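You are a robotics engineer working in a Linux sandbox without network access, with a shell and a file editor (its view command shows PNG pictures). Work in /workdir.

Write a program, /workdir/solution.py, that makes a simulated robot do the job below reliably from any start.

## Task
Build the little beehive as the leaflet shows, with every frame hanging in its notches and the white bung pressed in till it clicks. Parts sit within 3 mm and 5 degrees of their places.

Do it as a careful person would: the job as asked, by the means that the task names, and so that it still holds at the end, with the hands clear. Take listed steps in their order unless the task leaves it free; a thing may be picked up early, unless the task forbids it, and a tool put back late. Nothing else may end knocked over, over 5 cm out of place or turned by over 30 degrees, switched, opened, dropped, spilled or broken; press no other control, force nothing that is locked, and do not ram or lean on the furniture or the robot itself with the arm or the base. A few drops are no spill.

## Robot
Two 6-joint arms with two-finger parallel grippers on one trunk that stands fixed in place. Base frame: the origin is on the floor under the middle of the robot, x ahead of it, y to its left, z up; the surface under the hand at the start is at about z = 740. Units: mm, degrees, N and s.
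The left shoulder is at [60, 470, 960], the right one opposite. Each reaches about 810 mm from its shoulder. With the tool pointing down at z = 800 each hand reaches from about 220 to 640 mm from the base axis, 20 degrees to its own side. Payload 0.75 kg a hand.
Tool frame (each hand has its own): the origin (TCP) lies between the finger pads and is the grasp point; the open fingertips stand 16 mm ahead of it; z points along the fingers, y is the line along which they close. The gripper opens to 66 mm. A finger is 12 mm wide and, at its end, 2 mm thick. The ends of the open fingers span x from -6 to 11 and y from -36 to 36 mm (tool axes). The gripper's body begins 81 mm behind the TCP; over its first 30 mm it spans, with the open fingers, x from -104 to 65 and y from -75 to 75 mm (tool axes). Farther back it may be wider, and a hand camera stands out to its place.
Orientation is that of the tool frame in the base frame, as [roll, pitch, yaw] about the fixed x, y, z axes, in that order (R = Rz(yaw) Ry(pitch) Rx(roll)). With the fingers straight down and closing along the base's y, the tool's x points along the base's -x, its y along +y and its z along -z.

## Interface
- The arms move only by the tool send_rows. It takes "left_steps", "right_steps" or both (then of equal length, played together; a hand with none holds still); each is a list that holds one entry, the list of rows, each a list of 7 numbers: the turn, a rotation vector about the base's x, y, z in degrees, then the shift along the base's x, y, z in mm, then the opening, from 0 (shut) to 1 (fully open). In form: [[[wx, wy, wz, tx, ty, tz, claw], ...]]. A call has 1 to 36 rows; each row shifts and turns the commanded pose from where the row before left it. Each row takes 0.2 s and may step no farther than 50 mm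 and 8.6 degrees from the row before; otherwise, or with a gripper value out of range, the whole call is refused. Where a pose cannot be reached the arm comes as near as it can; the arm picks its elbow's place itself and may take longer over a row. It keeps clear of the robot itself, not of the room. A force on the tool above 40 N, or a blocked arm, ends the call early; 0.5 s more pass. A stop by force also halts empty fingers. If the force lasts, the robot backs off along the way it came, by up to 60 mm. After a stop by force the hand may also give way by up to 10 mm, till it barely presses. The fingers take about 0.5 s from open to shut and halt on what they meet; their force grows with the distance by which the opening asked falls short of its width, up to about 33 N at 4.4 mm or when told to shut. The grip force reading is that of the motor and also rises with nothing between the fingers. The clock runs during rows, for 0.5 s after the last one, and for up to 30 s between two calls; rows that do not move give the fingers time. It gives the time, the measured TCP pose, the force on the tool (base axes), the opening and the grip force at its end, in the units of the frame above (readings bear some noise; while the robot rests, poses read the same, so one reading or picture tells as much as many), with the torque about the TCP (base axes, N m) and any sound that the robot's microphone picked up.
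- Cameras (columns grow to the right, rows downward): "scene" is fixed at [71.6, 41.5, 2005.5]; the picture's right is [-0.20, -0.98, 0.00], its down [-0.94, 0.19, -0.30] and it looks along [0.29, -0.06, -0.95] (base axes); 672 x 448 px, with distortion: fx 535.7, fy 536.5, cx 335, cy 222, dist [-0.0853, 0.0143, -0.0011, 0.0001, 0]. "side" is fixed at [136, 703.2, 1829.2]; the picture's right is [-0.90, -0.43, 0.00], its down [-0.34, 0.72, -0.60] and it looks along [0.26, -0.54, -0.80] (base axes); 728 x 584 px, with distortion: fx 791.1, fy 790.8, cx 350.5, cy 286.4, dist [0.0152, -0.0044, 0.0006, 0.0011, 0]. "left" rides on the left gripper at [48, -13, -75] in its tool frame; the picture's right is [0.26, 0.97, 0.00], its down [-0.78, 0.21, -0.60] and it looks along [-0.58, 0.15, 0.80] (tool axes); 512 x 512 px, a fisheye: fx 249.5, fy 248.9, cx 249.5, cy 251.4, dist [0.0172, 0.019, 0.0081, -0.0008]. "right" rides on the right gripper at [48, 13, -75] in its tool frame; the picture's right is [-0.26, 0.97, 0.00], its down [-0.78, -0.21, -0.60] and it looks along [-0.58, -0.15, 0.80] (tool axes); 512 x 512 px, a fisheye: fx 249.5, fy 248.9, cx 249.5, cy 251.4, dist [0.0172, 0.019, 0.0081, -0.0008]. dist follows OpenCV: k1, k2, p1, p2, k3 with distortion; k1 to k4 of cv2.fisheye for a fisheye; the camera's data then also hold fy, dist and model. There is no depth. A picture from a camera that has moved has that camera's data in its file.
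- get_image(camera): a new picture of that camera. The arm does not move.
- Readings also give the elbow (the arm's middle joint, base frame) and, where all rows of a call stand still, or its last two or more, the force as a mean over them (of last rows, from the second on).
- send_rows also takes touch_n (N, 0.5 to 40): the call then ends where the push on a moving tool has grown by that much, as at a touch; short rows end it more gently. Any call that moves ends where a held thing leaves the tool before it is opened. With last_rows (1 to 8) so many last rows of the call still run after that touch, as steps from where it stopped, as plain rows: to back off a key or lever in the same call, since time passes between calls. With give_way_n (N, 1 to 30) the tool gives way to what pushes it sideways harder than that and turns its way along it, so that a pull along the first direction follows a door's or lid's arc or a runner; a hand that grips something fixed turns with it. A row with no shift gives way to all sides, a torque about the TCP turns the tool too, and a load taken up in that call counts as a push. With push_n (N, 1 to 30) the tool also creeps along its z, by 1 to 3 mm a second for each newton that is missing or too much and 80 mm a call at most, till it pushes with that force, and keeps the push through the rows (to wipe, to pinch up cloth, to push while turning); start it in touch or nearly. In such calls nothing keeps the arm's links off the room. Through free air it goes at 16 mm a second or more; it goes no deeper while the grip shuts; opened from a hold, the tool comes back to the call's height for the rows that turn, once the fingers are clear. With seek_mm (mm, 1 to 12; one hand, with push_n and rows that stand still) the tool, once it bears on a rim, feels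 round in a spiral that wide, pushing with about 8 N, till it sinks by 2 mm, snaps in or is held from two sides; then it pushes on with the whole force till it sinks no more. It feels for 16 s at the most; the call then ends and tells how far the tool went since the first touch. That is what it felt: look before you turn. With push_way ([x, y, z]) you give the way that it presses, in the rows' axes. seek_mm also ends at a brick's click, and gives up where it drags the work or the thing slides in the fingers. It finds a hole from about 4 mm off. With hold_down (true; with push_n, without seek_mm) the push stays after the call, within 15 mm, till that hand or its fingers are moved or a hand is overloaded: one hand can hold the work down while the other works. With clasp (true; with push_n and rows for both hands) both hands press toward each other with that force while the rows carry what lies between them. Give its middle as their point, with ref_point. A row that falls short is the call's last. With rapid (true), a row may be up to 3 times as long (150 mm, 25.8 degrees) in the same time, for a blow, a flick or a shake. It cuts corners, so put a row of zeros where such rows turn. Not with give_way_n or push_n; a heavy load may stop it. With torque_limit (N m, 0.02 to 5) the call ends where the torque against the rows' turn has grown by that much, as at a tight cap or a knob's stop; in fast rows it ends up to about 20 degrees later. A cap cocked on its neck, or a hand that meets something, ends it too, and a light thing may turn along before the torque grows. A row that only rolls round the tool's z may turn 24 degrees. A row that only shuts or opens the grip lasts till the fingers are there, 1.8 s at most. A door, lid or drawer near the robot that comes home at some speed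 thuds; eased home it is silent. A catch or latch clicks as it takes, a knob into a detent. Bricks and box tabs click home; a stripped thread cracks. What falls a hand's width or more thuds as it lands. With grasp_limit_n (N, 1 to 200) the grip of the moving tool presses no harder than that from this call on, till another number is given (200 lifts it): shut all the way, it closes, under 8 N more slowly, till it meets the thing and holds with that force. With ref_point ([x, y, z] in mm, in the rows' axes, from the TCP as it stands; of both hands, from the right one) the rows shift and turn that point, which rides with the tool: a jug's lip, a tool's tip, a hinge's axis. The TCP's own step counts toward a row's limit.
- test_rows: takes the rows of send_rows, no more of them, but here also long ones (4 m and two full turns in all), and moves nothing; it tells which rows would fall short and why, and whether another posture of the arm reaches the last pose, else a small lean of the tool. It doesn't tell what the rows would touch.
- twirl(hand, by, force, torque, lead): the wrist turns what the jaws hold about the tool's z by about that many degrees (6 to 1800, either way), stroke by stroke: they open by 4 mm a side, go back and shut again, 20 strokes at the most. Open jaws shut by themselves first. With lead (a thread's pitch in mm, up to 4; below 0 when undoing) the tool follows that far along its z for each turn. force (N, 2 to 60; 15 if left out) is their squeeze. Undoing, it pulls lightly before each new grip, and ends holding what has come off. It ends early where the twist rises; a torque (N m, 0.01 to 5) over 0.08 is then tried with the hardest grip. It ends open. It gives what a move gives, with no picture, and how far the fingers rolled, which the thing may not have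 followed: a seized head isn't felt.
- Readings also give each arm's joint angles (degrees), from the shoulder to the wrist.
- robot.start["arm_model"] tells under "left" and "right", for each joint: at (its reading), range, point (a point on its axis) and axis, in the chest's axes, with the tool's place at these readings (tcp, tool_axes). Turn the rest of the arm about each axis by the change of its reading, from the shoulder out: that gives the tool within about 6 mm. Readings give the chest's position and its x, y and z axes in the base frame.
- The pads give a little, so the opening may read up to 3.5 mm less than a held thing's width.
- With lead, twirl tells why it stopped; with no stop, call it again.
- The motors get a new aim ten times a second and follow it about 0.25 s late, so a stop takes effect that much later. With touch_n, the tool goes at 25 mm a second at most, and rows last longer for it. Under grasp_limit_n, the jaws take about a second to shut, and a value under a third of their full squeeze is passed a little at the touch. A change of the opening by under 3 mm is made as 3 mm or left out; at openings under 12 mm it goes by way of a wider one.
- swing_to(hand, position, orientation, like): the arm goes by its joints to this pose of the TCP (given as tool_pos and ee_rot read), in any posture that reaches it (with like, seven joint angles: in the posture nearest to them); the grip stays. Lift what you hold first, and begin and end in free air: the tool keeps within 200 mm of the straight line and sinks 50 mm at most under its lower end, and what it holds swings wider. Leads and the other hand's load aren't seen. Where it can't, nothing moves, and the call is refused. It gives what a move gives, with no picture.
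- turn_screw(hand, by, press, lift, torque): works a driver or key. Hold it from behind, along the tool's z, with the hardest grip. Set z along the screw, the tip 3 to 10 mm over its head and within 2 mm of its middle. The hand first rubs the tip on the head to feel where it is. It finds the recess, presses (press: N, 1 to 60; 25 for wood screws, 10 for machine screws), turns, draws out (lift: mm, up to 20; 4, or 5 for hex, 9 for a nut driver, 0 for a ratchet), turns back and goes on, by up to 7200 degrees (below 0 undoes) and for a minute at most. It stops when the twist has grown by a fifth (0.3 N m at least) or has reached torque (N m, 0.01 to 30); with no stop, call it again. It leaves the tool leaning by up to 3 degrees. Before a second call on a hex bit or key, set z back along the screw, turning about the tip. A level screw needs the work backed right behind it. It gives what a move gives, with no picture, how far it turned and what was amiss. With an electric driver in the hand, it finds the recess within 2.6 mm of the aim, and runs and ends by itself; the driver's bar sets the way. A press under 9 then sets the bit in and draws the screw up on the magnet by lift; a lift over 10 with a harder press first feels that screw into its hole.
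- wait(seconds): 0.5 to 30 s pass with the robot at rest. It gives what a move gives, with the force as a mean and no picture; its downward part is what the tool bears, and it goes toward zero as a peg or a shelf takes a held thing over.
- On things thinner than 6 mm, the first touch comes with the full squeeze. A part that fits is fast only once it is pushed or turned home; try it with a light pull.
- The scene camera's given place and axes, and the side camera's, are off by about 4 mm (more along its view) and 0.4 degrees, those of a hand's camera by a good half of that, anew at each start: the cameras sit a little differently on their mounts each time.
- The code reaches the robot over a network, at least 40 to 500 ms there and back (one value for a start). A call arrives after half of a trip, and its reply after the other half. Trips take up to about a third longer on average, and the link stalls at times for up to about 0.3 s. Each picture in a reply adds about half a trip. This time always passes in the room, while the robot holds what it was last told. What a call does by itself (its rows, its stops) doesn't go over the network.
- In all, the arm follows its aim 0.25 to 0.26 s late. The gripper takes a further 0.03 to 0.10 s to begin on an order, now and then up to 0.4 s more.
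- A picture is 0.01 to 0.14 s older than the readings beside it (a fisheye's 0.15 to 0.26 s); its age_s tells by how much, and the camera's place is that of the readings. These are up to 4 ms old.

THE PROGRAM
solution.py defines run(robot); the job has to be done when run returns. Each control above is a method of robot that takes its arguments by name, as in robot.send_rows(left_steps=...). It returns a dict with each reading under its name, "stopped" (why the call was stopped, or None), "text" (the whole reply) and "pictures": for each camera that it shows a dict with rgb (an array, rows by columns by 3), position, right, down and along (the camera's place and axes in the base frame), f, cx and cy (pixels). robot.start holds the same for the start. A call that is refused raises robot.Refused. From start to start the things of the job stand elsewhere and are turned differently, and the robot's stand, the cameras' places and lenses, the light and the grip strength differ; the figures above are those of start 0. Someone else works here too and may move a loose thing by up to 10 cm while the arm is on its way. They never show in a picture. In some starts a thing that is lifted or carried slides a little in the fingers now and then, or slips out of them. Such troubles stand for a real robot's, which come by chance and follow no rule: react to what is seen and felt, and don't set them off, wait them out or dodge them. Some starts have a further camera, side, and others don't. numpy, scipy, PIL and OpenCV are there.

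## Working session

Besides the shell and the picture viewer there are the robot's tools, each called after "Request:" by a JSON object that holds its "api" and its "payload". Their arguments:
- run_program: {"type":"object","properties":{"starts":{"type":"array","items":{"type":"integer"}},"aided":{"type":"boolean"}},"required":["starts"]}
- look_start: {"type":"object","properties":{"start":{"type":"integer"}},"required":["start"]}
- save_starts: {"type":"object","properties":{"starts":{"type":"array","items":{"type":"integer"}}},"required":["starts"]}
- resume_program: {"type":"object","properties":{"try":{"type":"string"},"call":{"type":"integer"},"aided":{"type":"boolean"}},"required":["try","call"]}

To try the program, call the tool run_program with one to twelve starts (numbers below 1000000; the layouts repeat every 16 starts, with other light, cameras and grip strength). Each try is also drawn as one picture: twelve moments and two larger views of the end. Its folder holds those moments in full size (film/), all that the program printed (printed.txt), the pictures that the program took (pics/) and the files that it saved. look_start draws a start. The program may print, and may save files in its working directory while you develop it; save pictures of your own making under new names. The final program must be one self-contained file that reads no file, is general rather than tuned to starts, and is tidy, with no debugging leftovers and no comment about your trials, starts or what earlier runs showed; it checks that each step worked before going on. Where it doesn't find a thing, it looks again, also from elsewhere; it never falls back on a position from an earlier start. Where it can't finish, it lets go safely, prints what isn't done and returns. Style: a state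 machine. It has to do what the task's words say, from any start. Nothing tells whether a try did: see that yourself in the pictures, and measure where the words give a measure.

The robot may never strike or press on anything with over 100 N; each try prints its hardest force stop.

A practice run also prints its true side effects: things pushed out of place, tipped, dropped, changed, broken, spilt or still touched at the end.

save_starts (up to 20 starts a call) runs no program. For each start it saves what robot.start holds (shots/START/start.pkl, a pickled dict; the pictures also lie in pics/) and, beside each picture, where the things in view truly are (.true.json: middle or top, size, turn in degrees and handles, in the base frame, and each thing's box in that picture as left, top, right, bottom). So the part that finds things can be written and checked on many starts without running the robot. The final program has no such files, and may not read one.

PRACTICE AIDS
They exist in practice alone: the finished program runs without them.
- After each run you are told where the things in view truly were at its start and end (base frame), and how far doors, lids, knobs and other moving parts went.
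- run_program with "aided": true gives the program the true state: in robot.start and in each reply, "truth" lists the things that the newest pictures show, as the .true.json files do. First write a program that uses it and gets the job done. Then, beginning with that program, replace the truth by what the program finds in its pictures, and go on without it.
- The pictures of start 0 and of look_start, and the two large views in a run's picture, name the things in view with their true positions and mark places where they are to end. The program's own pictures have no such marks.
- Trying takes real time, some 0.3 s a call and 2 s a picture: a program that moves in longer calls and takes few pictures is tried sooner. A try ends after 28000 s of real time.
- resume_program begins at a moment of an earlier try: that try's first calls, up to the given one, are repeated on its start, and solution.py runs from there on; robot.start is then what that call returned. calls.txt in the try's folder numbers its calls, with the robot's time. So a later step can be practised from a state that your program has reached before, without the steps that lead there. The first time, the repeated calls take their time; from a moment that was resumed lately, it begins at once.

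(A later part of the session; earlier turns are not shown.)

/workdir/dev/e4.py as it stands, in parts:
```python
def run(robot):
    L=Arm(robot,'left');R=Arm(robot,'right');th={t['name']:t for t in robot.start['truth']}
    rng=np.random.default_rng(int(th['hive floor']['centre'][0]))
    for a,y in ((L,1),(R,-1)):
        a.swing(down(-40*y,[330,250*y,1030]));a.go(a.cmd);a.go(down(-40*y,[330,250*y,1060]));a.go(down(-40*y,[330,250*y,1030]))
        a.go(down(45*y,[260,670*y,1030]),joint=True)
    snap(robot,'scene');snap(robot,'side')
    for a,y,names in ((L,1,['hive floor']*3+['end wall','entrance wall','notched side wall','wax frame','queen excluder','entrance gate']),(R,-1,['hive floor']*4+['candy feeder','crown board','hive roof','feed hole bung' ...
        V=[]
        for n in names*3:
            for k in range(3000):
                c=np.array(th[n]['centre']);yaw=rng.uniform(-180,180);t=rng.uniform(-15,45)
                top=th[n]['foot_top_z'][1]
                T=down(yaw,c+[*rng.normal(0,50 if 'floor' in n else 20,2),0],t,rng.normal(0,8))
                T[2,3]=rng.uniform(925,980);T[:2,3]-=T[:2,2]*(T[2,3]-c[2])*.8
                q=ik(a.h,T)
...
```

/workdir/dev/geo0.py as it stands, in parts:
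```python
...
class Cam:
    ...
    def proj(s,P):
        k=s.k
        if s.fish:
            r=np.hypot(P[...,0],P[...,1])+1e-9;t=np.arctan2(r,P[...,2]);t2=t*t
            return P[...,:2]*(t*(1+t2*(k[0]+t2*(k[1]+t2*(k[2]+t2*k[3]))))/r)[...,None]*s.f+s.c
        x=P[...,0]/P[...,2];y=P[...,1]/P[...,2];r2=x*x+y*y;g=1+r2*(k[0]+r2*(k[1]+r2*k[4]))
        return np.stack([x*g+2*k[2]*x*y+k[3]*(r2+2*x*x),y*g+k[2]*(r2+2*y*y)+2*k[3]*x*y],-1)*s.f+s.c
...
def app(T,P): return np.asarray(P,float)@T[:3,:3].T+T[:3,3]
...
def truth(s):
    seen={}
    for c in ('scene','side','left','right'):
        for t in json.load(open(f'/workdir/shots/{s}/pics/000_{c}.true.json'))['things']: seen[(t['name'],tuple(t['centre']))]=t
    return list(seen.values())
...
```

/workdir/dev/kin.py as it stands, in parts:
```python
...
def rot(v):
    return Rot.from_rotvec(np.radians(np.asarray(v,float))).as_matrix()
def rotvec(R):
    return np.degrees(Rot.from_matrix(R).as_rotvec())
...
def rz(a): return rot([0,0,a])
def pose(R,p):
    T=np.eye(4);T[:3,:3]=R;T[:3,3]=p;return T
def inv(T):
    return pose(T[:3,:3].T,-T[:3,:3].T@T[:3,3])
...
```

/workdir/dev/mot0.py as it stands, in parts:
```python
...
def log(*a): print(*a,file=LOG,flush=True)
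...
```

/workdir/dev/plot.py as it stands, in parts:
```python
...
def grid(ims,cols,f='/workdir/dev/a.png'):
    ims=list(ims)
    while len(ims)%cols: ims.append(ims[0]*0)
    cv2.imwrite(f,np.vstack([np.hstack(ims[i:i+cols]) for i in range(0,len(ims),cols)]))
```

```bash
cd /workdir/dev && cat > mod0.py <<'E'
import numpy as np,json,os
P0=dict(fl_t=10,fl_x0=-159,px=119,py=74,ph=138,sl_y=68,sl_x0=91,el_x=113,el_y0=46,co_x=101.5,co_y=57,in_x0=93,in_x1=101,in_y0=48,in_y1=56,
 ri_x0=52,ri_x1=56,ri_y=40,ri_h=16,ye_x0=-157,ye_x1=-131,ye_y=50,
 sw_l=100.5,sw_t=5,sw_h=100,n_z=92,n0=-76,np_=29,nw=10,ne=38,new=5,
 ew_l=56,ch_i=21,ch_o=23,ch_l=16,ch_g=10.5,ch_d=12.5,ch_h=46,
 fr_w=9,fr_l=67,fr_t=10,fr_si=46,fr_so=52,fr_sw=7,fr_h=85,fr_bw=5,fr_bt=6,
 ex_w=4,ex_t=10,ex_pw=1.5,ex_pl=54,ex_h=98,
 fe_w=17,fe_l=54,fe_h=84,fe_t=2.5,fe_b=6,fe_bz=70,
 ga_l=20,ga_t=1.5,ga_h=52,kn_l=10,kn_d=21.5,kn_z0=34,kn_z1=50,
 cr_l=112,cr_w=67,cr_t=6,cr_l2=90,cr_w2=46,crh_x0=-30,crh_x1=30,crh_w=6,crh_h=22,ho_x=74,ho_r=11,
 ro_l=127.5,ro_w=82.5,ro_g=28,ro_h=36,roh_l=45,roh_w=8,roh_h=56,
 bu_r=15,bu_h=20,bu_z=8,bu_r2=10.5,
 bl_l=57.5,bl_w=30,bl_t=4,bl_x=2.5,bl_h=26,bl_sx0=-57.5,bl_sy0=2.5,bl_sy1=10,bl_sh=26,
 ra_l=108,ra_y0=-75,ra_y1=75,ra_t=8,ra_h=20,ra_i=6,ra_o=12,
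 cd_l=115,cd_w=67,cd_t=8,cd_h=102,cd_ri=57,cd_rz=90,cd_px=103)
P=dict(P0)
if os.path.exists('/workdir/dev/params.json'): P.update(json.load(open('/workdir/dev/params.json')))
def models(P):
    g=type('G',(),P);M={}
    def B(mat,x,y,z,mir='',rnd=False):
        r=[(-v,v) if np.isscalar(v) else v for v in (x,y,z)];out=[r]
        for ch in mir:
            a='xy'.index(ch);out+=[[(-v[1],-v[0]) if i==a else v for i,v in enumerate(o)] for o in out]
        return [(mat,np.array(o,float),rnd) for o in out]
    z=(g.fl_t,g.ph)
    M['floor']=B('pine',(g.fl_x0,g.px),g.py,(0,g.fl_t))+B('cedar',(g.sl_x0,g.px),(g.sl_y,g.py),z,'xy')+B('cedar',(g.el_x,g.px),(g.el_y0,g.sl_y),z,'xy')+B('cedar',(g.co_x,g.el_x),(g.co_y,g.sl_y),z,'xy')+B('cedar',(g.in_x0,g.in_x1),(g.in_y0,g.in_y1),z,'xy')+B('pine',(g.ri_x0,g.ri_x1),g.ri_y,(g.fl_t,g.ri_h))+B('yellow',(g.ye_x0,g.ye_x1),g.ye_y,(g.fl_t,g.fl_t+.5))
    xs=[-g.sw_l]+[g.n0+k*g.np_+s*g.nw for k in range(4) for s in (-1,1)]+[g.ne-g.new,g.ne+g.new,g.sw_l]
    M['side']=B('white',g.sw_l,g.sw_t,(0,g.n_z))+sum([B('white',xs[i:i+2],g.sw_t,(g.n_z,g.sw_h)) for i in range(0,12,2)],[])
    M['end']=B('blue',g.ew_l,g.sw_t,(0,g.sw_h))
    M['entrance']=B('yellow',g.ew_l,g.sw_t,(0,g.sw_h))+B('steel',(g.ch_i,g.ch_o),(-g.ch_g,-g.sw_t),(0,g.ch_h),'x')+B('steel',(g.ch_l,g.ch_o),(-g.ch_d,-g.ch_g),(0,g.ch_h),'x')
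    M['frame']=B('lime',g.fr_w,g.fr_l,(-g.fr_t,0))+B('lime',g.fr_sw,(g.fr_si,g.fr_so),(-g.fr_h,-g.fr_t),'y')+B('lime',g.fr_bw,g.fr_si,(-g.fr_h,-g.fr_h+g.fr_bt))+B('wax',1.5,g.fr_si,(-g.fr_h+g.fr_bt,-g.fr_t))
    M['excluder']=B('green',g.ex_w,g.fr_l,(-g.ex_t,0))+B('green',g.ex_pw,g.ex_pl,(-g.ex_h,-g.ex_t))
    M['feeder']=B('orange',(g.fe_w-g.fe_t,g.fe_w),g.fe_l,(0,g.fe_h),'x')+B('orange',g.fe_w-g.fe_t,(g.fe_l-g.fe_t,g.fe_l),(0,g.fe_h),'y')+B('orange',g.fe_w-g.fe_t,g.fe_b,(g.fe_bz,g.fe_h))+B('orange',g.fe_w-g.fe_t,g.fe_l-g.fe_t,(0,3))
    M['gate']=B('red',g.ga_l,g.ga_t,(0,g.ga_h))+B('red',g.kn_l,(-g.kn_d,-g.ga_t),(g.kn_z0,g.kn_z1))
    M['crown']=B('walnut',g.cr_l,g.cr_w2,(0,g.cr_t))+B('walnut',g.cr_l2,(g.cr_w2,g.cr_w),(0,g.cr_t),'y')+B('lime',(g.crh_x0,g.crh_x1),g.crh_w,(g.cr_t,g.crh_h))+B('any',(g.ho_x-g.ho_r,g.ho_x+g.ho_r),g.ho_r,(g.cr_t-1,g.cr_t+.05),'',True)
    M['roof']=B('bottle',g.ro_l,g.ro_w,(0,g.ro_g))+B('zinc',g.ro_l,g.ro_w,(g.ro_g,g.ro_h))+B('cedar',g.roh_l,g.roh_w,(g.ro_h,g.roh_h))
    M['bung']=B('white',g.bu_r,g.bu_r,(g.bu_z,g.bu_h),'',True)+B('white',g.bu_r2,g.bu_r2,(0,g.bu_z),'',True)
    M['block']=B('walnut',g.bl_l,g.bl_w,(0,g.bl_t))+B('walnut',(g.bl_x,g.bl_l),g.bl_w,(g.bl_t,g.bl_h))+B('walnut',(g.bl_sx0,g.bl_x),(g.bl_sy0,g.bl_sy1),(g.bl_t,g.bl_sh),'y')
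    M['rack']=B('walnut',g.ra_l,(g.ra_y0,g.ra_y1),(0,g.ra_t))+sum([B('walnut',g.ra_l,sorted((y+s*g.ra_i,y+s*g.ra_o)),(g.ra_t,g.ra_h)) for y in (0,52) for s in (-1,1)],[])
    M['cradle']=B('walnut',g.cd_l,g.cd_w,(0,g.cd_t))+B('walnut',g.cd_l,(g.cd_ri,g.cd_w),(g.cd_rz,g.cd_h),'y')+B('walnut',(g.cd_px,g.cd_l),(g.cd_ri,g.cd_w),(g.cd_t,g.cd_rz),'xy')
    return M
NAME={'hive floor':('floor',(-20,0,69)),'notched side wall':('side',(0,0,50)),'end wall':('end',(0,0,50)),'entrance wall':('entrance',(0,-4,50)),'wax frame':('frame',(0,0,-42.5)),'queen excluder':('excluder',(0,0,-49)),'candy feeder':('feeder',(0,0,42)),'entrance gate':('gate',(0,-10,26)),'crown board':('crown',(0,0,11)),'hive roof':('roof',(0,0,28)),'feed hole bung':('bung',(0,0,10)),'small parts block':('block',(0,0,13)),'slotted board':('rack',(0,0,10)),'frame cradle':('cradle',(0,0,51))}
E
cat > fit0.py <<'E'
from geo0 import *
from mod0 import *
from scipy import ndimage as ndi
np.set_printoptions(suppress=True,linewidth=170)
class Shape:
    def __init__(s,solids,step=3.):
        s.mat=np.array([m for m,_,_ in solids]);b=np.array([b for _,b,_ in solids]);s.lo,s.hi=b[:,:,0],b[:,:,1];s.rnd=np.array([r for *_,r in solids])
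        U=[];T=[];I=[]
        for i,(lo,hi) in enumerate(zip(s.lo,s.hi)):
            if s.rnd[i]:
                a=np.linspace(0,2*np.pi,40,endpoint=False)
                for z in (0,1): U.append(np.c_[.5+.5*np.cos(a),.5+.5*np.sin(a),a*0+z]);T.append(np.c_[-np.sin(a),np.cos(a),a*0]);I+=[i]*40
                continue
            for a in range(3):
                n=int((hi-lo)[a]/step+.5)
                for u in (0,1):
                    for v in (0,1):
                        p=np.zeros((n,3));p[:,a]=(np.arange(n)+.5)/max(n,1);p[:,(a+1)%3]=u;p[:,(a+2)%3]=v;U.append(p);T.append(np.tile(np.eye(3)[a],(n,1)));I+=[i]*n
        s.U=np.vstack(U);s.t=np.vstack(T);s.I=np.array(I);s.p=s.lo[s.I]+s.U*(s.hi-s.lo)[s.I]
    def cast(s,o,d):
        with np.errstate(all='ignore'):
            r=1/d;a=(s.lo.min(0)-o)*r;b=(s.hi.max(0)-o)*r
            k=np.flatnonzero(np.maximum(np.minimum(a,b).max(1),0)<np.maximum(a,b).min(1))
            r=r[k,None];a=(s.lo-o)*r;b=(s.hi-o)*r;n=np.minimum(a,b);f=np.maximum(a,b)
            for i in np.flatnonzero(s.rnd):
                c=o[:2]-(s.lo[i,:2]+s.hi[i,:2])/2;e=d[k,:2];A=(e*e).sum(1);Bq=e@c;D=np.sqrt(np.maximum(Bq*Bq-A*(c@c-((s.hi-s.lo)[i,0]/2)**2),0))
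                n[:,i,:2]=((-Bq-D)/A)[:,None];f[:,i,:2]=((-Bq+D)/A)[:,None]
        t=n.max(2);t[(t>=f.min(2))|(t<0)]=np.inf;j=t.argmin(1);m=np.arange(len(k))
        return k,t[m,j],j,n[m,j].argmax(1)
def castall(d,bodies):
    dep=np.full(len(d),np.inf);who=np.full(len(d),-1);mat=np.full(len(d),'table','U8');face=np.full(len(d),-1)
    for b,(S,T) in enumerate(bodies):
        k,t,j,f=S.cast(inv(T)[:3,3],d@T[:3,:3]);m=t<dep[k];k=k[m];dep[k]=t[m];who[k]=b;mat[k]=S.mat[j[m]];face[k]=f[m]
    return dep,who,mat,face
def unit(v): return v/np.linalg.norm(v,axis=-1,keepdims=True)
def prep(c):
    im=cv2.GaussianBlur(c.rgb.astype(np.float32),(0,0),.6);c.log=np.log(im+25)
    g=cv2.GaussianBlur(c.rgb,(0,0),1.2).astype(int);dark=((g.max(2)<75)&(g.max(2)-g.min(2)<16)).astype(np.uint8)
    dark=cv2.morphologyEx(dark,cv2.MORPH_OPEN,np.ones((3,3)));n,l,st,_=cv2.connectedComponentsWithStats(dark)
    c.hid=cv2.dilate(((st[:,4]>2500)[l]&(l>0)).astype(np.uint8),np.ones((9,9)))
def edges(c,bodies):
    """bodies: (shape, pose in camera frame)"""
    O=[]
    for b,(S,T) in enumerate(bodies):
        X=app(T,S.p);k=np.flatnonzero(X[:,2]>.35*np.linalg.norm(X,axis=1));uv=c.proj(X[k]);h,w=c.rgb.shape[:2]
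        m=(uv>4).all(1)&(uv<[w-5,h-5]).all(1);k=k[m];uv=uv[m];m=c.hid[uv[:,1].astype(int),uv[:,0].astype(int)]==0;k=k[m]
        O.append((np.full(len(k),b),k,X[k],S.t[k]@T[:3,:3].T))
    B,K,X,Tn=[np.concatenate(o) for o in zip(*O)]
    r=np.linalg.norm(X,axis=1);d=X/r[:,None];sd=np.cross(d,Tn);sn=np.linalg.norm(sd,axis=1);sd/=sn[:,None]
    m=(castall(d,bodies)[0]>r-.8)&(sn>.15);B,K,X,Tn,r,d,sd,sn=[a[m] for a in (B,K,X,Tn,r,d,sd,sn)]
    e=1.2/c.f[0];A=castall(unit(d-e*sd),bodies);Z=castall(unit(d+e*sd),bodies)
    a=castall(unit(d-.1*e*sd),bodies);z=castall(unit(d+.1*e*sd),bodies)
    kind=np.where(A[2]!=Z[2],2,np.where(A[3]!=Z[3],1,0))
    m=(kind>0)&(a[2]==A[2])&(z[2]==Z[2])&((kind==2)|((a[3]==A[3])&(z[3]==Z[3])))&((a[1]==B)|(z[1]==B))
    uv=c.proj(X);t=unit(c.proj(X+.1*Tn)-uv);n=np.c_[-t[:,1],t[:,0]];n*=np.sign(((c.proj(X+.1*sd)-uv)*n).sum(1))[:,None]
    G=np.stack([((c.proj(X+.01*e_)-uv)*n).sum(1)/.01 for e_ in np.eye(3)],1)
    E=dict(b=B,k=K,X=X,uv=uv,n=n,t=t,G=G,kind=kind,ma=A[2],mz=Z[2],w=np.minimum(1,3*sn*c.f[0]/r/4))
    return {k:v[m] for k,v in E.items()}
def profile(c,E,R):
    d=np.arange(-R-1,R+1.01,.5);acc=0
    for o in (-1.5,0,1.5):
        p=(E['uv'][:,None]+o*E['t'][:,None]+d[:,None]*E['n'][:,None]).astype(np.float32)
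        acc=acc+cv2.remap(c.log,p[...,0],p[...,1],cv2.INTER_CUBIC,borderMode=cv2.BORDER_REPLICATE)/3
    g=(acc[:,4:]-acc[:,:-4])/2;m=g.mean(2,keepdims=True)
    g=np.sqrt(m[...,0]**2+6*((g-m)**2).mean(2))
    return d[2:-2],g*(cv2.remap(c.hid,p[:,2:-2,0],p[:,2:-2,1],cv2.INTER_NEAREST)==0)
def peaks(d,g,sig):
    pk=np.zeros_like(g,bool);pk[:,1:-1]=(g[:,1:-1]>g[:,:-2])&(g[:,1:-1]>=g[:,2:])&(g[:,1:-1]>.02)
    s=pk*g/(g+.08)*np.exp(-.5*(d/sig)**2);j=s.argmax(1).clip(1,len(d)-2);i=np.arange(len(j));a,b,c=g[i,j-1],g[i,j],g[i,j+1]
    return d[j]+.5*np.clip(.5*(a-c)/(a-2*b+c-1e-9),-1,1),pk[i,j]*b*b/(b*b+.05**2)
def nudge(x): return pose(rot(x[3:]),x[:3])
def align(c,W,sig=(4,4,4,2,2,2),coarse=True):
    sig=np.array(sig,float);rng=np.random.default_rng(0)
    for it in range(0 if coarse else 2,6):
        E=edges(c,[(S,inv(c.T)@T) for S,T in W]);J=-np.c_[E['G'],np.radians(np.cross(E['X'],E['G']))]
        if len(J)<30: return 0,0
        w0=E['w']*np.where(E['kind']==2,1,.4)
        if it<2:
            d,g=profile(c,E,36);g=g*g/(g*g+.06**2);g-=ndi.uniform_filter1d(g,31,1);mu=np.zeros(6);C=np.diag(sig**2)/(1+5*it)
            for s in (6,5,4,3,2,2):
                gs=ndi.gaussian_filter1d(g,s,1);H=rng.multivariate_normal(mu,C,700);j=((H@J.T+36)*2+.5).astype(int).clip(0,len(d)-1)
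                sc=gs[np.arange(len(J)),j]@w0/w0.sum()-.002*((H/sig)**2).sum(1);e=H[np.argsort(-sc)[:25]];mu=e.mean(0);C=np.cov(e.T)
            x=e[0]
        else:
            s=(3,2,1.5,1.5)[it-2];r,w=peaks(*profile(c,E,6),s);w=w*w0;x=np.zeros(6)
            for _ in range(4):
                ww=w/(1+((r-J@x)/(s/2.5))**2)**2;x=np.linalg.solve(J.T@(J*ww[:,None])+np.diag(1/sig**2),J.T@(ww*r))
        c.T=c.T@nudge(x)
    return (w*(abs(r-J@x)<1)).sum()/w0.sum(),len(J)
def draw(c,W,k=2):
    im=cv2.resize(c.rgb[:,:,::-1],None,fx=k,fy=k,interpolation=cv2.INTER_CUBIC);E=edges(c,[(S,inv(c.T)@T) for S,T in W])
    for p,t,kd in zip((E['uv']+.5)*k-.5,E['t'],E['kind']): cv2.line(im,tuple(((p-t)*16).astype(int).tolist()),tuple(((p+t)*16).astype(int).tolist()),(255,0,255) if kd==2 else (255,255,0),1,cv2.LINE_AA,4)
    return im
def world(things):
    W=[(NAME[t['name']][0],pose(rz(t['yaw']),t['centre'])@pose(np.eye(3),-np.array(NAME[t['name']][1]))) for t in things if t['name'] in NAME]
    n=[k for k,_ in W];get=lambda k:[T for a,T in W if a==k]
    if 'rack' not in n: W.append(('rack',get('side')[0]@pose(np.eye(3),[0,0,-8])))
    if 'cradle' not in n: W.append(('cradle',get('frame')[2]@pose(np.eye(3),[0,0,-110.5])))
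    if 'block' not in n: W.append(('block',get('gate')[0]@pose(np.eye(3),[27.5,0,-4])))
    return W
E
cat > b1.py <<'E'
from fit0 import *
import sys,multiprocessing as mp
SHP={k:Shape(v) for k,v in models(P).items()}
def job(a):
    run,s=a;W=world(truth(s%16));out=[]
    for f in sorted(glob.glob(f'/workdir/runs/{run}_start{s}/snap*')):
        r=pickle.load(open(f,'rb'));(n,p),=r['pictures'].items()
        if n in('scene','side'): continue
        c=Cam(p);prep(c);T0=c.T.copy();q=align(c,[(SHP[k],T) for k,T in W]);out.append(dict(f=f,h=n,T0=T0,T=c.T,q=q))
    return dict(W=W,V=out)
if __name__=='__main__':
    D=mp.Pool(2).map(job,[('007',4),('007',13),('007',15),('007',39),('004',3)],1);pickle.dump(D,open('ba.pkl','wb'))
    for d in D:
        print(' '.join('%.2f'%v['q'][0] for v in d['V']))
    for v in D[0]['V'][::3]:
        X=inv(v['T0'])@v['T'];print(v['h'],X[:3,3].round(1),rotvec(X[:3,:3]).round(1),v['q'][1])
E
export OMP_NUM_THREADS=1 OPENBLAS_NUM_THREADS=1; time python3 b1.py
```

```text
0.61 0.52 0.63 0.49 0.48 0.54 0.62 0.48 0.55 0.66 0.61 0.58 0.49 0.57 0.56 0.49 0.66 0.55 0.50 0.51 0.49 0.51 0.59 0.70 0.66 0.64 0.60 0.25 0.70 0.24 0.67 0.62 0.47 0.61 0.53 0.53 0.61 0.73 0.53 0.56 0.57 0.45 0.53 0.63 0.46 0.48 0.68 0.51 0.42 0.55 0.17
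0.59 0.58 0.64 0.52 0.58 0.52 0.54 0.45 0.60 0.44 0.61 0.59 0.56 0.57 0.47 0.59 0.63 0.65 0.61 0.57 0.54 0.58 0.66 0.62 0.68 0.60 0.66 0.66 0.60 0.49 0.52 0.47 0.49 0.54 0.52 0.49 0.67 0.52 0.53 0.47 0.57 0.49 0.47 0.63 0.42 0.48 0.48 0.69 0.55 0.47 0.44
0.66 0.55 0.60 0.65 0.61 0.57 0.63 0.43 0.59 0.58 0.47 0.51 0.50 0.41 0.49 0.45 0.56 0.59 0.48 0.50 0.66 0.52 0.67 0.53 0.68 0.59 0.59 0.59 0.46 0.53 0.41 0.58 0.56 0.56 0.60 0.51 0.64 0.57 0.52 0.52 0.68 0.41 0.50 0.46 0.39 0.49 0.47 0.56 0.49 0.50 0.46
0.64 0.59 0.51 0.47 0.51 0.46 0.47 0.30 0.48 0.52 0.52 0.48 0.28 0.46 0.59 0.62 0.49 0.63 0.52 0.54 0.60 0.60 0.48 0.58 0.60 0.48 0.67 0.60 0.57 0.54 0.54 0.57 0.75 0.55 0.52 0.59 0.71 0.56 0.63 0.88 0.51 0.57 0.49 0.46 0.59 0.63 0.53 0.45 0.61 0.65 0.56
0.65 0.62 0.00 0.00 0.53 0.50 0.48 0.56 0.55 0.52 0.54 0.56 0.52 0.51 0.80 0.62 0.64 0.47 0.46 0.58 0.50 0.55 0.56 0.51 0.63 0.57 0.58 0.59 0.71
left [ 5.9  2.2 -2.5] [-1.   5.2 -1.1] 900
left [0.5 2.1 1.6] [-2.3  4.1 -1.2] 2530
left [-4.2 -1.1  2.3] [-3.   3.6 -0.1] 3401
left [-4.7 -1.8  3.7] [-4.1  1.4 -2.6] 4330
left [-3.9  1.6 -1.9] [-2.4  1.  -4.4] 2339
left [-4.1  4.6 -0.8] [-1.9  1.9 -5. ] 2827
left [-2.8  2.4 -4.4] [ 1.4  0.4 -5.1] 2792
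left [-4.1 -0.5 -5.2] [ 2.7  0.8 -3.5] 3550
left [ 4.4  2.8 -2.6] [ 3.1  3.8 -1.9] 1885
right [-6.4 -1.4 -2.5] [-0.3  1.7 -2. ] 2206
right [-5.3 -1.6  1.9] [-1.6  1.5 -6. ] 1426
right [-7.5  4.1 -5.3] [-2.8  3.  -3.4] 2139
right [-7.4  3.4 -3.2] [-0.9  3.1 -2.5] 2287
right [-6.9  1.7 -3.7] [-0.2  4.8 -2.3] 2730
right [-5.1  3.5 -2.4] [ 1.9  3.2 -2.8] 3109
right [-2.1  6.4 -3.2] [ 2.8  2.7 -3.8] 2612
right [ 2.5 -7.3 -1.3] [ 1.8  1.5 -5.4] 1487
real	2m52.761s
user	5m11.008s
sys	0m4.516s
```

```bash
cd /workdir/dev && cat > ov.py <<'E'
from fit0 import *
from plot import grid
import sys
SHP={k:Shape(v,2) for k,v in models(P).items()}
D=pickle.load(open('ba.pkl','rb'));ims=[];S=int(sys.argv[2])
for a in sys.argv[3:]:
    r,i,x,y,h=map(int,a.split(':'));v=D[r]['V'][i];c=Cam(pickle.load(open(v['f'],'rb'))['pictures'][v['h']]);prep(c);c.T=v['T'];k=S/2/h
    im=draw(c,[(SHP[n],T) for n,T in D[r]['W']],k);ims.append(cv2.getRectSubPix(im,(S,S),(x*k,y*k)))
grid(ims,int(sys.argv[1]))
E
python3 ov.py 2 700 4:5:300:160:160 4:24:256:180:200 4:17:256:200:100 4:26:256:290:110
```

```text
(no output)
```

View /workdir/dev/a.png

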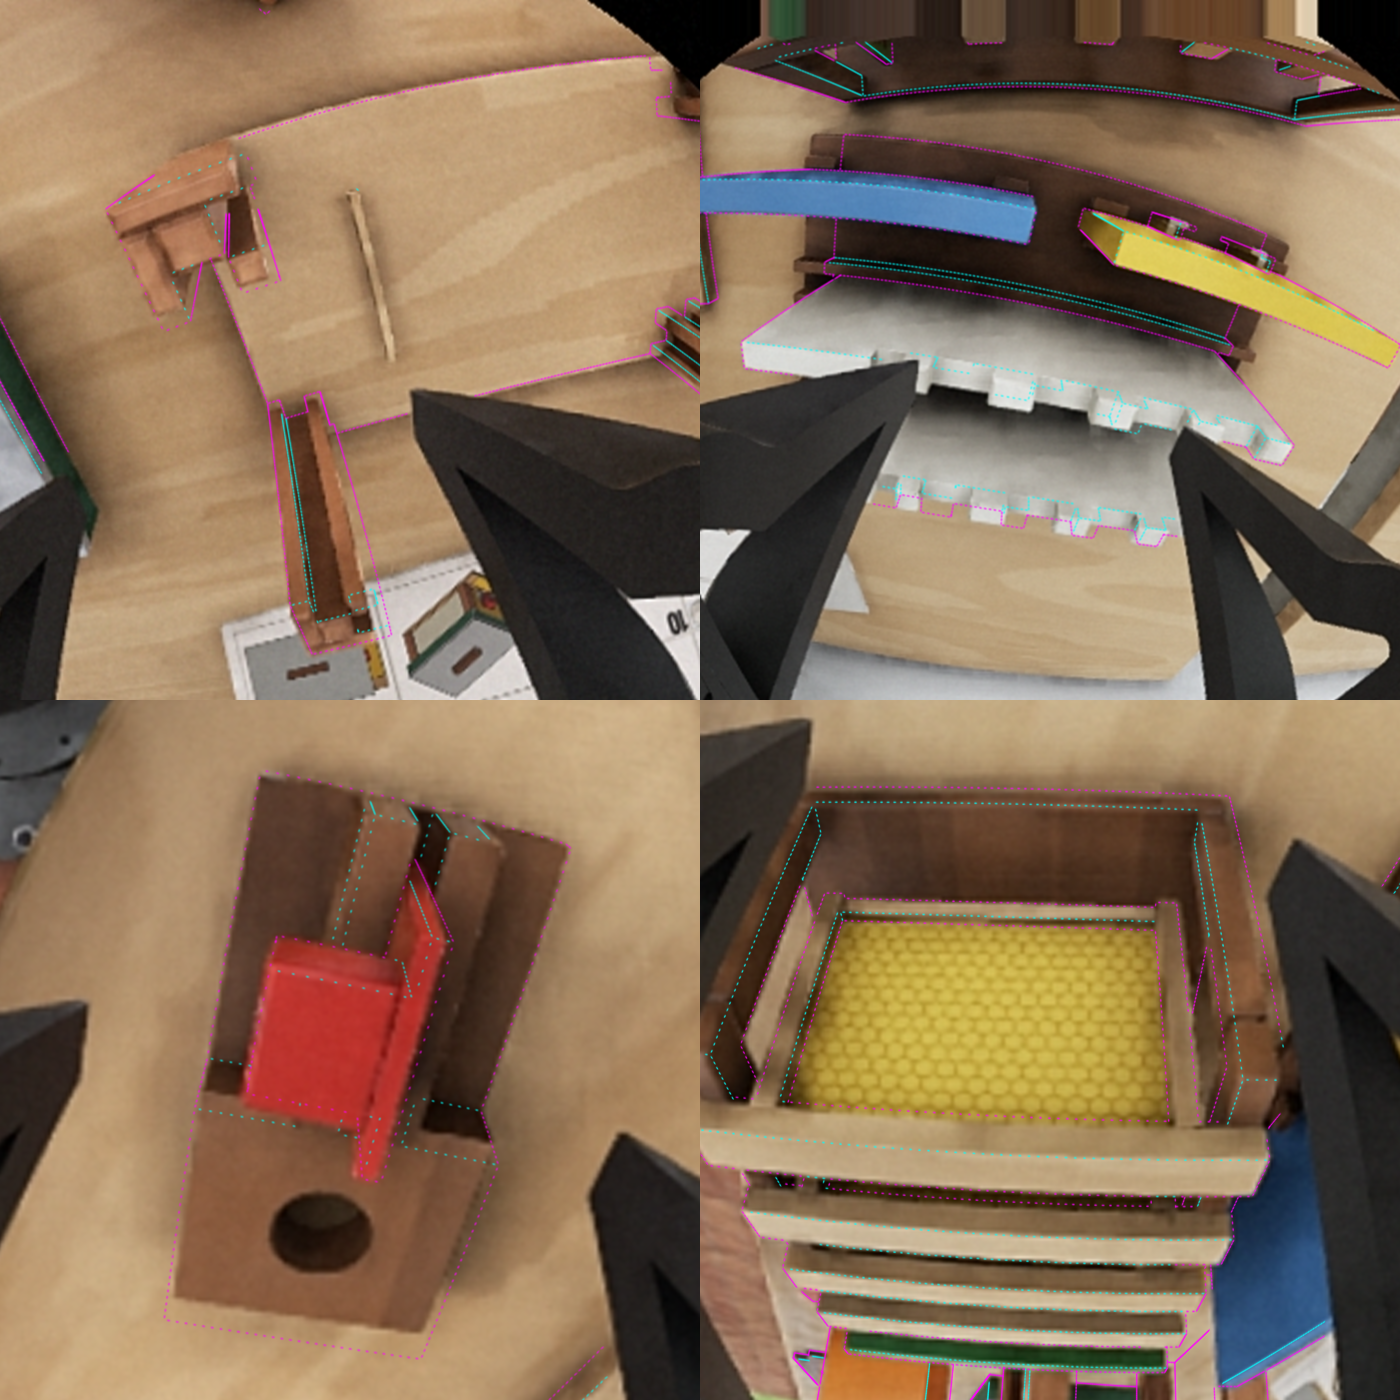

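```bash
cd /workdir/dev && python3 - <<'E'
s=open('fit0.py').read()
a=s.index("    def cast(s,o,d):");b=s.index("def castall")
s=s[:a]+'''        u=np.cross(s.t,np.where(abs(s.t[:,2:])>.5,[1,0,0],[0,0,1]));v=np.cross(s.t,u)
        a,b,c,d=[s.stuff(s.p+.2*(i*u+j*v)) for i,j in ((1,1),(1,-1),(-1,-1),(-1,1))]
        m=~(((a==b)&(c==d))|((a==d)&(b==c)))&((a=='')|(b=='')|(c=='')|(d==''))
        s.U,s.t,s.I,s.p=s.U[m],s.t[m],s.I[m],s.p[m];s.rank=np.arange(m.sum())*.618034%1;s.step=step
    def stuff(s,p):
        q=(p[:,None]-(s.lo+s.hi)/2)/(s.hi-s.lo)*2;m=((abs(q)<1).all(2)&(~s.rnd|(np.hypot(q[...,0],q[...,1])<1)))[:,::-1]
        return np.where(m.any(1),s.mat[::-1][m.argmax(1)],'')
    def cast(s,o,d):
        r=(1/(d+1e-12)).astype(np.float32);lo=(s.lo-o).astype(np.float32);hi=(s.hi-o).astype(np.float32)
        def slab(r,lo,hi):
            n,f=0,np.inf
            for ax in range(3):
                a=lo[:,ax,None]*r[ax];b=hi[:,ax,None]*r[ax];n=np.maximum(n,np.minimum(a,b));f=np.minimum(f,np.maximum(a,b))
            return n,f
        n,f=slab(r.T,lo.min(0)[None],hi.max(0)[None]);k=np.flatnonzero(n[0]<f[0]);r=r[k];n,f=slab(r.T.copy(),lo,hi)
        for i in np.flatnonzero(s.rnd):
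            c=-(lo+hi)[i,:2]/2;e=d[k,:2];A=(e*e).sum(1);Bq=e@c;D=np.sqrt(np.maximum(Bq*Bq-A*(c@c-((hi-lo)[i,0]/2)**2),0))
            n[i]=np.maximum(n[i],(-Bq-D)/A);f[i]=np.minimum(f[i],(-Bq+D)/A)
        n[n>=f]=np.inf;j=n.argmin(0)
        return k,n.min(0),j,np.minimum(lo[j]*r,hi[j]*r).argmax(1)
'''+s[b:]
s=s.replace("k=np.flatnonzero(X[:,2]>.35*np.linalg.norm(X,axis=1))","r=np.linalg.norm(X,axis=1);sn=np.linalg.norm(np.cross(X,S.t@T[:3,:3].T),axis=1)/r;k=np.flatnonzero((X[:,2]>.35*r)&(S.rank<S.step*sn*c.f[0]/r/4))")
s=s.replace("    a=castall(unit(d-.1*e*sd),bodies);z=castall(unit(d+.1*e*sd),bodies)\n","")
s=s.replace("m=(kind>0)&(a[2]==A[2])&(z[2]==Z[2])&((kind==2)|((a[3]==A[3])&(z[3]==Z[3])))&((a[1]==B)|(z[1]==B))","m=(kind>0)&((A[1]==B)|(Z[1]==B))")
s=s.replace("w=np.minimum(1,3*sn*c.f[0]/r/4)","w=r*0+1")
open('fit0.py','w').write(s)
s=open('mod0.py').read()
s=s.replace("px=119","px=120").replace("fl_x0=-159","fl_x0=-158").replace("sl_x0=91,el_x=113,el_y0=46","sl_x0=94,el_x=114,el_y0=50").replace("in_x0=93,in_x1=101,in_y0=48","in_x0=95,in_x1=101,in_y0=50").replace("ra_l=108","ra_l=122").replace("(-20,0,69)","(-19,0,69)").replace("fr_si=46,fr_so=52,fr_sw=7","fr_si=44,fr_so=50,fr_sw=5").replace("bl_x=2.5","bl_x=0")
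open('mod0.py','w').write(s)
E
cat > b2.py <<'E'
from fit0 import *
import sys,multiprocessing as mp
keys=list(P);FIX=dict(py=.1,ph=.1,sw_l=.1,sw_t=.1,sw_h=.1,ew_l=.1,fr_l=.1,fr_h=.1,ex_h=.1,ra_t=.05,cr_l=.1,cr_w=.1,fe_h=.1,fe_l=.1)
def view(a):
    r,i,sg=a;d=D[r];v=d['V'][i];W=d['W'];c=Cam(pickle.load(open(v['f'],'rb'))['pictures'][v['h']]);prep(c);c.T=v['T']
    bodies=[(SHP[k],inv(c.T)@T) for k,T in W];E=edges(c,bodies);n=len(E['b'])
    if n<60 or v['q'][0]<.35: return None
    res,w=peaks(*profile(c,E,7),sg);w0=np.where(E['kind']==2,1,.4);q=(w*w0*(abs(res)<1)).sum()/w0.sum();w=w*w0/(1+(res/(sg/1.5))**2)**2
    J=np.zeros((n,6+6*len(W)+len(keys)));J[:,:6]=-np.c_[E['G'],np.radians(np.cross(E['X'],E['G']))]
    for b,(S,T) in enumerate(bodies):
        m=E['b']==b;k=E['k'][m];G=E['G'][m]@T[:3,:3];J[m,6+6*b:12+6*b]=np.c_[G,np.radians(np.cross(S.p[k],G))]
        J[m,-len(keys):]=np.einsum('nk,pnk->np',G,DP[W[b][0]][:,k])
    H=J.T@(J*w[:,None]);g=J.T@(w*res);A=np.linalg.inv(H[:6,:6]+np.eye(6)*.1)
    return A@g[:6],A@H[:6,6:],H[6:,6:]-H[6:,:6]@A@H[:6,6:],g[6:]-H[6:,:6]@A@g[:6],q
D=pickle.load(open('ba.pkl','rb'))
for sg in map(float,sys.argv[1:]):
    M=models(P);SHP={k:Shape(v,2) for k,v in M.items()};DP={k:[] for k in M}
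    for key in keys:
        M2=models({**P,key:P[key]+.01})
        for k,S in SHP.items():
            db=(np.array([b for _,b,_ in M2[k]])-np.array([b for _,b,_ in M[k]]))[S.I]/.01;DP[k].append(db[...,0]*(1-S.U)+db[...,1]*S.U)
    DP={k:np.array(v,np.float32) for k,v in DP.items()}
    jobs=[(r,i,sg) for r,d in enumerate(D) for i in range(len(d['V']))]
    with mp.Pool(2) as pool: R=pool.map(view,jobs,8)
    off=np.cumsum([0]+[6*len(d['W']) for d in D]);N=off[-1]+len(keys);H=np.zeros((N,N));g=np.zeros(N);IX=[np.r_[off[r]:off[r+1],off[-1]:N] for r in range(len(D))]
    for (r,i,_),o in zip(jobs,R):
        if o: H[np.ix_(IX[r],IX[r])]+=o[2]/20;g[IX[r]]+=o[3]/20
    for r,d in enumerate(D):
        W0=world(truth(int(d['V'][0]['f'].split('start')[1].split('/')[0])%16))
        for b,((k,T),(_,T0)) in enumerate(zip(d['W'],W0)):
            X=inv(T)@T0;s=np.array({'gate':[.5,.5,.5,4,.1,1],'rack':[5,5,.02,.01,.01,.5],'block':[5,5,.02,.01,.01,.5],'frame':[.4,.4,.3,.02,.02,.3],'excluder':[.4,.4,.3,.02,.02,.3]}.get(k,[.4,.4,.02,.01,.01,.3]));j=off[r]+6*b+np.arange(6)
            H[j,j]+=1/s**2;g[j]+=np.r_[X[:3,3],rotvec(X[:3,:3])]/s**2
    for i,k in enumerate(keys): s=FIX.get(k,3);H[off[-1]+i,off[-1]+i]+=1/s**2;g[off[-1]+i]+=(P0[k]-P[k])/s**2
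    x=np.linalg.solve(H,g);sd=np.sqrt(np.diag(np.linalg.inv(H)))[off[-1]:]
    for (r,i,_),o in zip(jobs,R):
        if o: v=D[r]['V'][i];v['T']=v['T']@nudge(o[0]-o[1]@x[IX[r]]);v['q']=(o[4],0)
    for r,d in enumerate(D): d['W']=[(k,T@nudge(x[off[r]+6*b:][:6])) for b,(k,T) in enumerate(d['W'])]
    for i,k in enumerate(keys): P[k]+=x[off[-1]+i]
    print(sg,np.mean([o[4] for o in R if o]),flush=True)
pickle.dump(D,open('ba.pkl','wb'));json.dump(P,open('params.json','w'))
print(' '.join('%s=%.1f%s'%(k,P[k],'?' if s>.7 else '') for k,s in zip(keys,sd)))
E
cat > slice.py <<'E'
from fit0 import *
from plot import grid
import sys
# slice.py cols size name:axis:value:sign:u0:v0:span
SHP={k:Shape(v,2) for k,v in models(P).items()};D=pickle.load(open('ba.pkl','rb'));S=int(sys.argv[2]);Q=[]
for a in sys.argv[3:]:
    n,ax,val,sg,u0,v0,sp=a.split(':');ax='xyz'.index(ax);val,sg,u0,v0,sp=map(float,(val,sg,u0,v0,sp));N=200
    u,v=np.meshgrid(u0+(np.arange(N)+.5)/N*sp,v0+sp-(np.arange(N)+.5)/N*sp);X=np.zeros((N,N,3));o=[i for i in range(3) if i!=ax];X[...,ax]=val;X[...,o[0]]=u;X[...,o[1]]=v
    Q.append(dict(a=a,n=n,ax=ax,sg=sg,X=X,acc=np.zeros((N,N,3)),w=np.zeros((N,N))+1e-30,g=(u0,v0,sp)))
for d in D:
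    for v in d['V']:
        if v['q'][0]<.5: continue
        c=Cam(pickle.load(open(v['f'],'rb'))['pictures'][v['h']]);prep(c);bodies=[(SHP[k],inv(v['T'])@T) for k,T in d['W']]
        for q in Q:
            for (k,_),(_,T) in zip(d['W'],bodies):
                if k!=q['n']: continue
                Y=app(T,q['X']);r=np.linalg.norm(Y,axis=2);cs=-(Y@T[:3,q['ax']])*q['sg']/r
                if cs.max()<.3 or r.min()>330 or Y[...,2].max()<30: continue
                uv=c.proj(Y).astype(np.float32);ok=cv2.remap(c.hid,uv[...,0],uv[...,1],0,borderValue=1)==0
                vis=(castall(unit(Y[2::4,2::4]).reshape(-1,3),bodies)[0]>r[2::4,2::4].ravel()-12).reshape(50,50)
                w=ok*cv2.GaussianBlur(cv2.resize(vis*1.,(N,N)),(0,0),2)**4*cs.clip(0)**3/r**4;q['acc']+=cv2.remap(c.rgb,uv[...,0],uv[...,1],cv2.INTER_CUBIC)*w[...,None];q['w']+=w
ims=[]
for q in Q:
    im=cv2.resize((q['acc']/q['w'][...,None])[:,:,::-1],(S,S),interpolation=cv2.INTER_CUBIC);im=(im+1.2*(im-cv2.GaussianBlur(im,(0,0),8))).clip(0,255).astype(np.uint8);u0,v0,sp=q['g'];st=5 if sp<70 else 10 if sp<140 else 20
    for t in np.arange(np.ceil(u0/st)*st,u0+sp,st):
        x=int((t-u0)/sp*S);cv2.putText(im,'%d'%t,(x-8,S-4),0,.35,(0,255,255))
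        for t2 in np.arange(np.ceil(v0/st)*st,v0+sp,st): y=int(S-(t2-v0)/sp*S);cv2.circle(im,(x,y),1,(255,255,0),-1);cv2.putText(im,'%d'%t2,(0,y+3),0,.35,(0,255,255))
    cv2.putText(im,q['a'],(30,14),0,.45,(255,0,255),1);ims.append(im)
grid(ims,int(sys.argv[1]))
E
export OMP_NUM_THREADS=1 OPENBLAS_NUM_THREADS=1; time python3 b2.py 4 4 3 3 2.5 2; time python3 slice.py 3 480 floor:z:137:1:85:42:40 floor:z:137:1:-125:-82:40 side:z:100:1:-105:-55:110 side:z:100:1:-25:-55:110 side:y:-5:-1:-105:20:110 side:y:-5:-1:-25:20:110 entrance:y:-12.5:-1:-35:-5:70 rack:z:20:1:-140:-140:280 floor:z:10:1:-170:-150:300
```

```text
4.0 0.5395351583933679
4.0 0.6501292344230017
3.0 0.7099748564602876
3.0 0.7268928217321221
2.5 0.739014505547014
2.0 0.7462001567131118
fl_t=11.3 fl_x0=-157.9 px=118.9 py=73.8 ph=137.7 sl_y=67.5 sl_x0=95.3 el_x=112.6 el_y0=50.4 co_x=101.4 co_y=56.4 in_x0=95.4 in_x1=101.4 in_y0=50.3 in_y1=56.3 ri_x0=55.7 ri_x1=55.9 ri_y=39.8? ri_h=15.0 ye_x0=-157.2 ye_x1=-123.2 ye_y=50.0 sw_l=100.4 sw_t=5.0 sw_h=99.8 n_z=91.7 n0=-77.3 np_=29.3 nw=10.4 ne=38.6 new=4.7 ew_l=56.0 ch_i=22.0 ch_o=24.1 ch_l=15.7 ch_g=10.9 ch_d=12.4 ch_h=41.4? fr_w=9.2 fr_l=67.0 fr_t=7.8 fr_si=45.8 fr_so=52.7 fr_sw=7.4 fr_h=85.0 fr_bw=4.7 fr_bt=6.5 ex_w=4.1 ex_t=7.5 ex_pw=1.2 ex_pl=54.8 ex_h=98.0 fe_w=15.9 fe_l=53.8 fe_h=84.0 fe_t=2.3 fe_b=6.3 fe_bz=67.3? ga_l=19.9 ga_t=1.2 ga_h=51.2 kn_l=11.9 kn_d=21.9 kn_z0=39.8 kn_z1=50.7 cr_l=112.0 cr_w=67.0 cr_t=5.2 cr_l2=93.8 cr_w2=48.9 crh_x0=-29.5 crh_x1=29.8 crh_w=7.7 crh_h=20.9 ho_x=75.8 ho_r=10.7 ro_l=127.5 ro_w=82.6 ro_g=26.0 ro_h=36.8 roh_l=44.1 roh_w=8.4 roh_h=54.2 bu_r=15.0 bu_h=18.5 bu_z=6.2 bu_r2=8.8? bl_l=57.4 bl_w=29.9 bl_t=2.2 bl_x=2.5 bl_h=17.7 bl_sx0=-57.2 bl_sy0=2.4 bl_sy1=11.6 bl_sh=25.5 ra_l=124.0 ra_y0=-74.6 ra_y1=74.0 ra_t=8.0 ra_h=19.0 ra_i=5.8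 ra_o=11.9 cd_l=114.2 cd_w=66.5 cd_t=7.0 cd_h=101.6 cd_ri=57.4 cd_rz=86.2 cd_px=100.0
real	1m0.113s
user	1m46.033s
sys	0m8.011s

real	0m26.981s
user	0m25.887s
sys	0m1.515s
```

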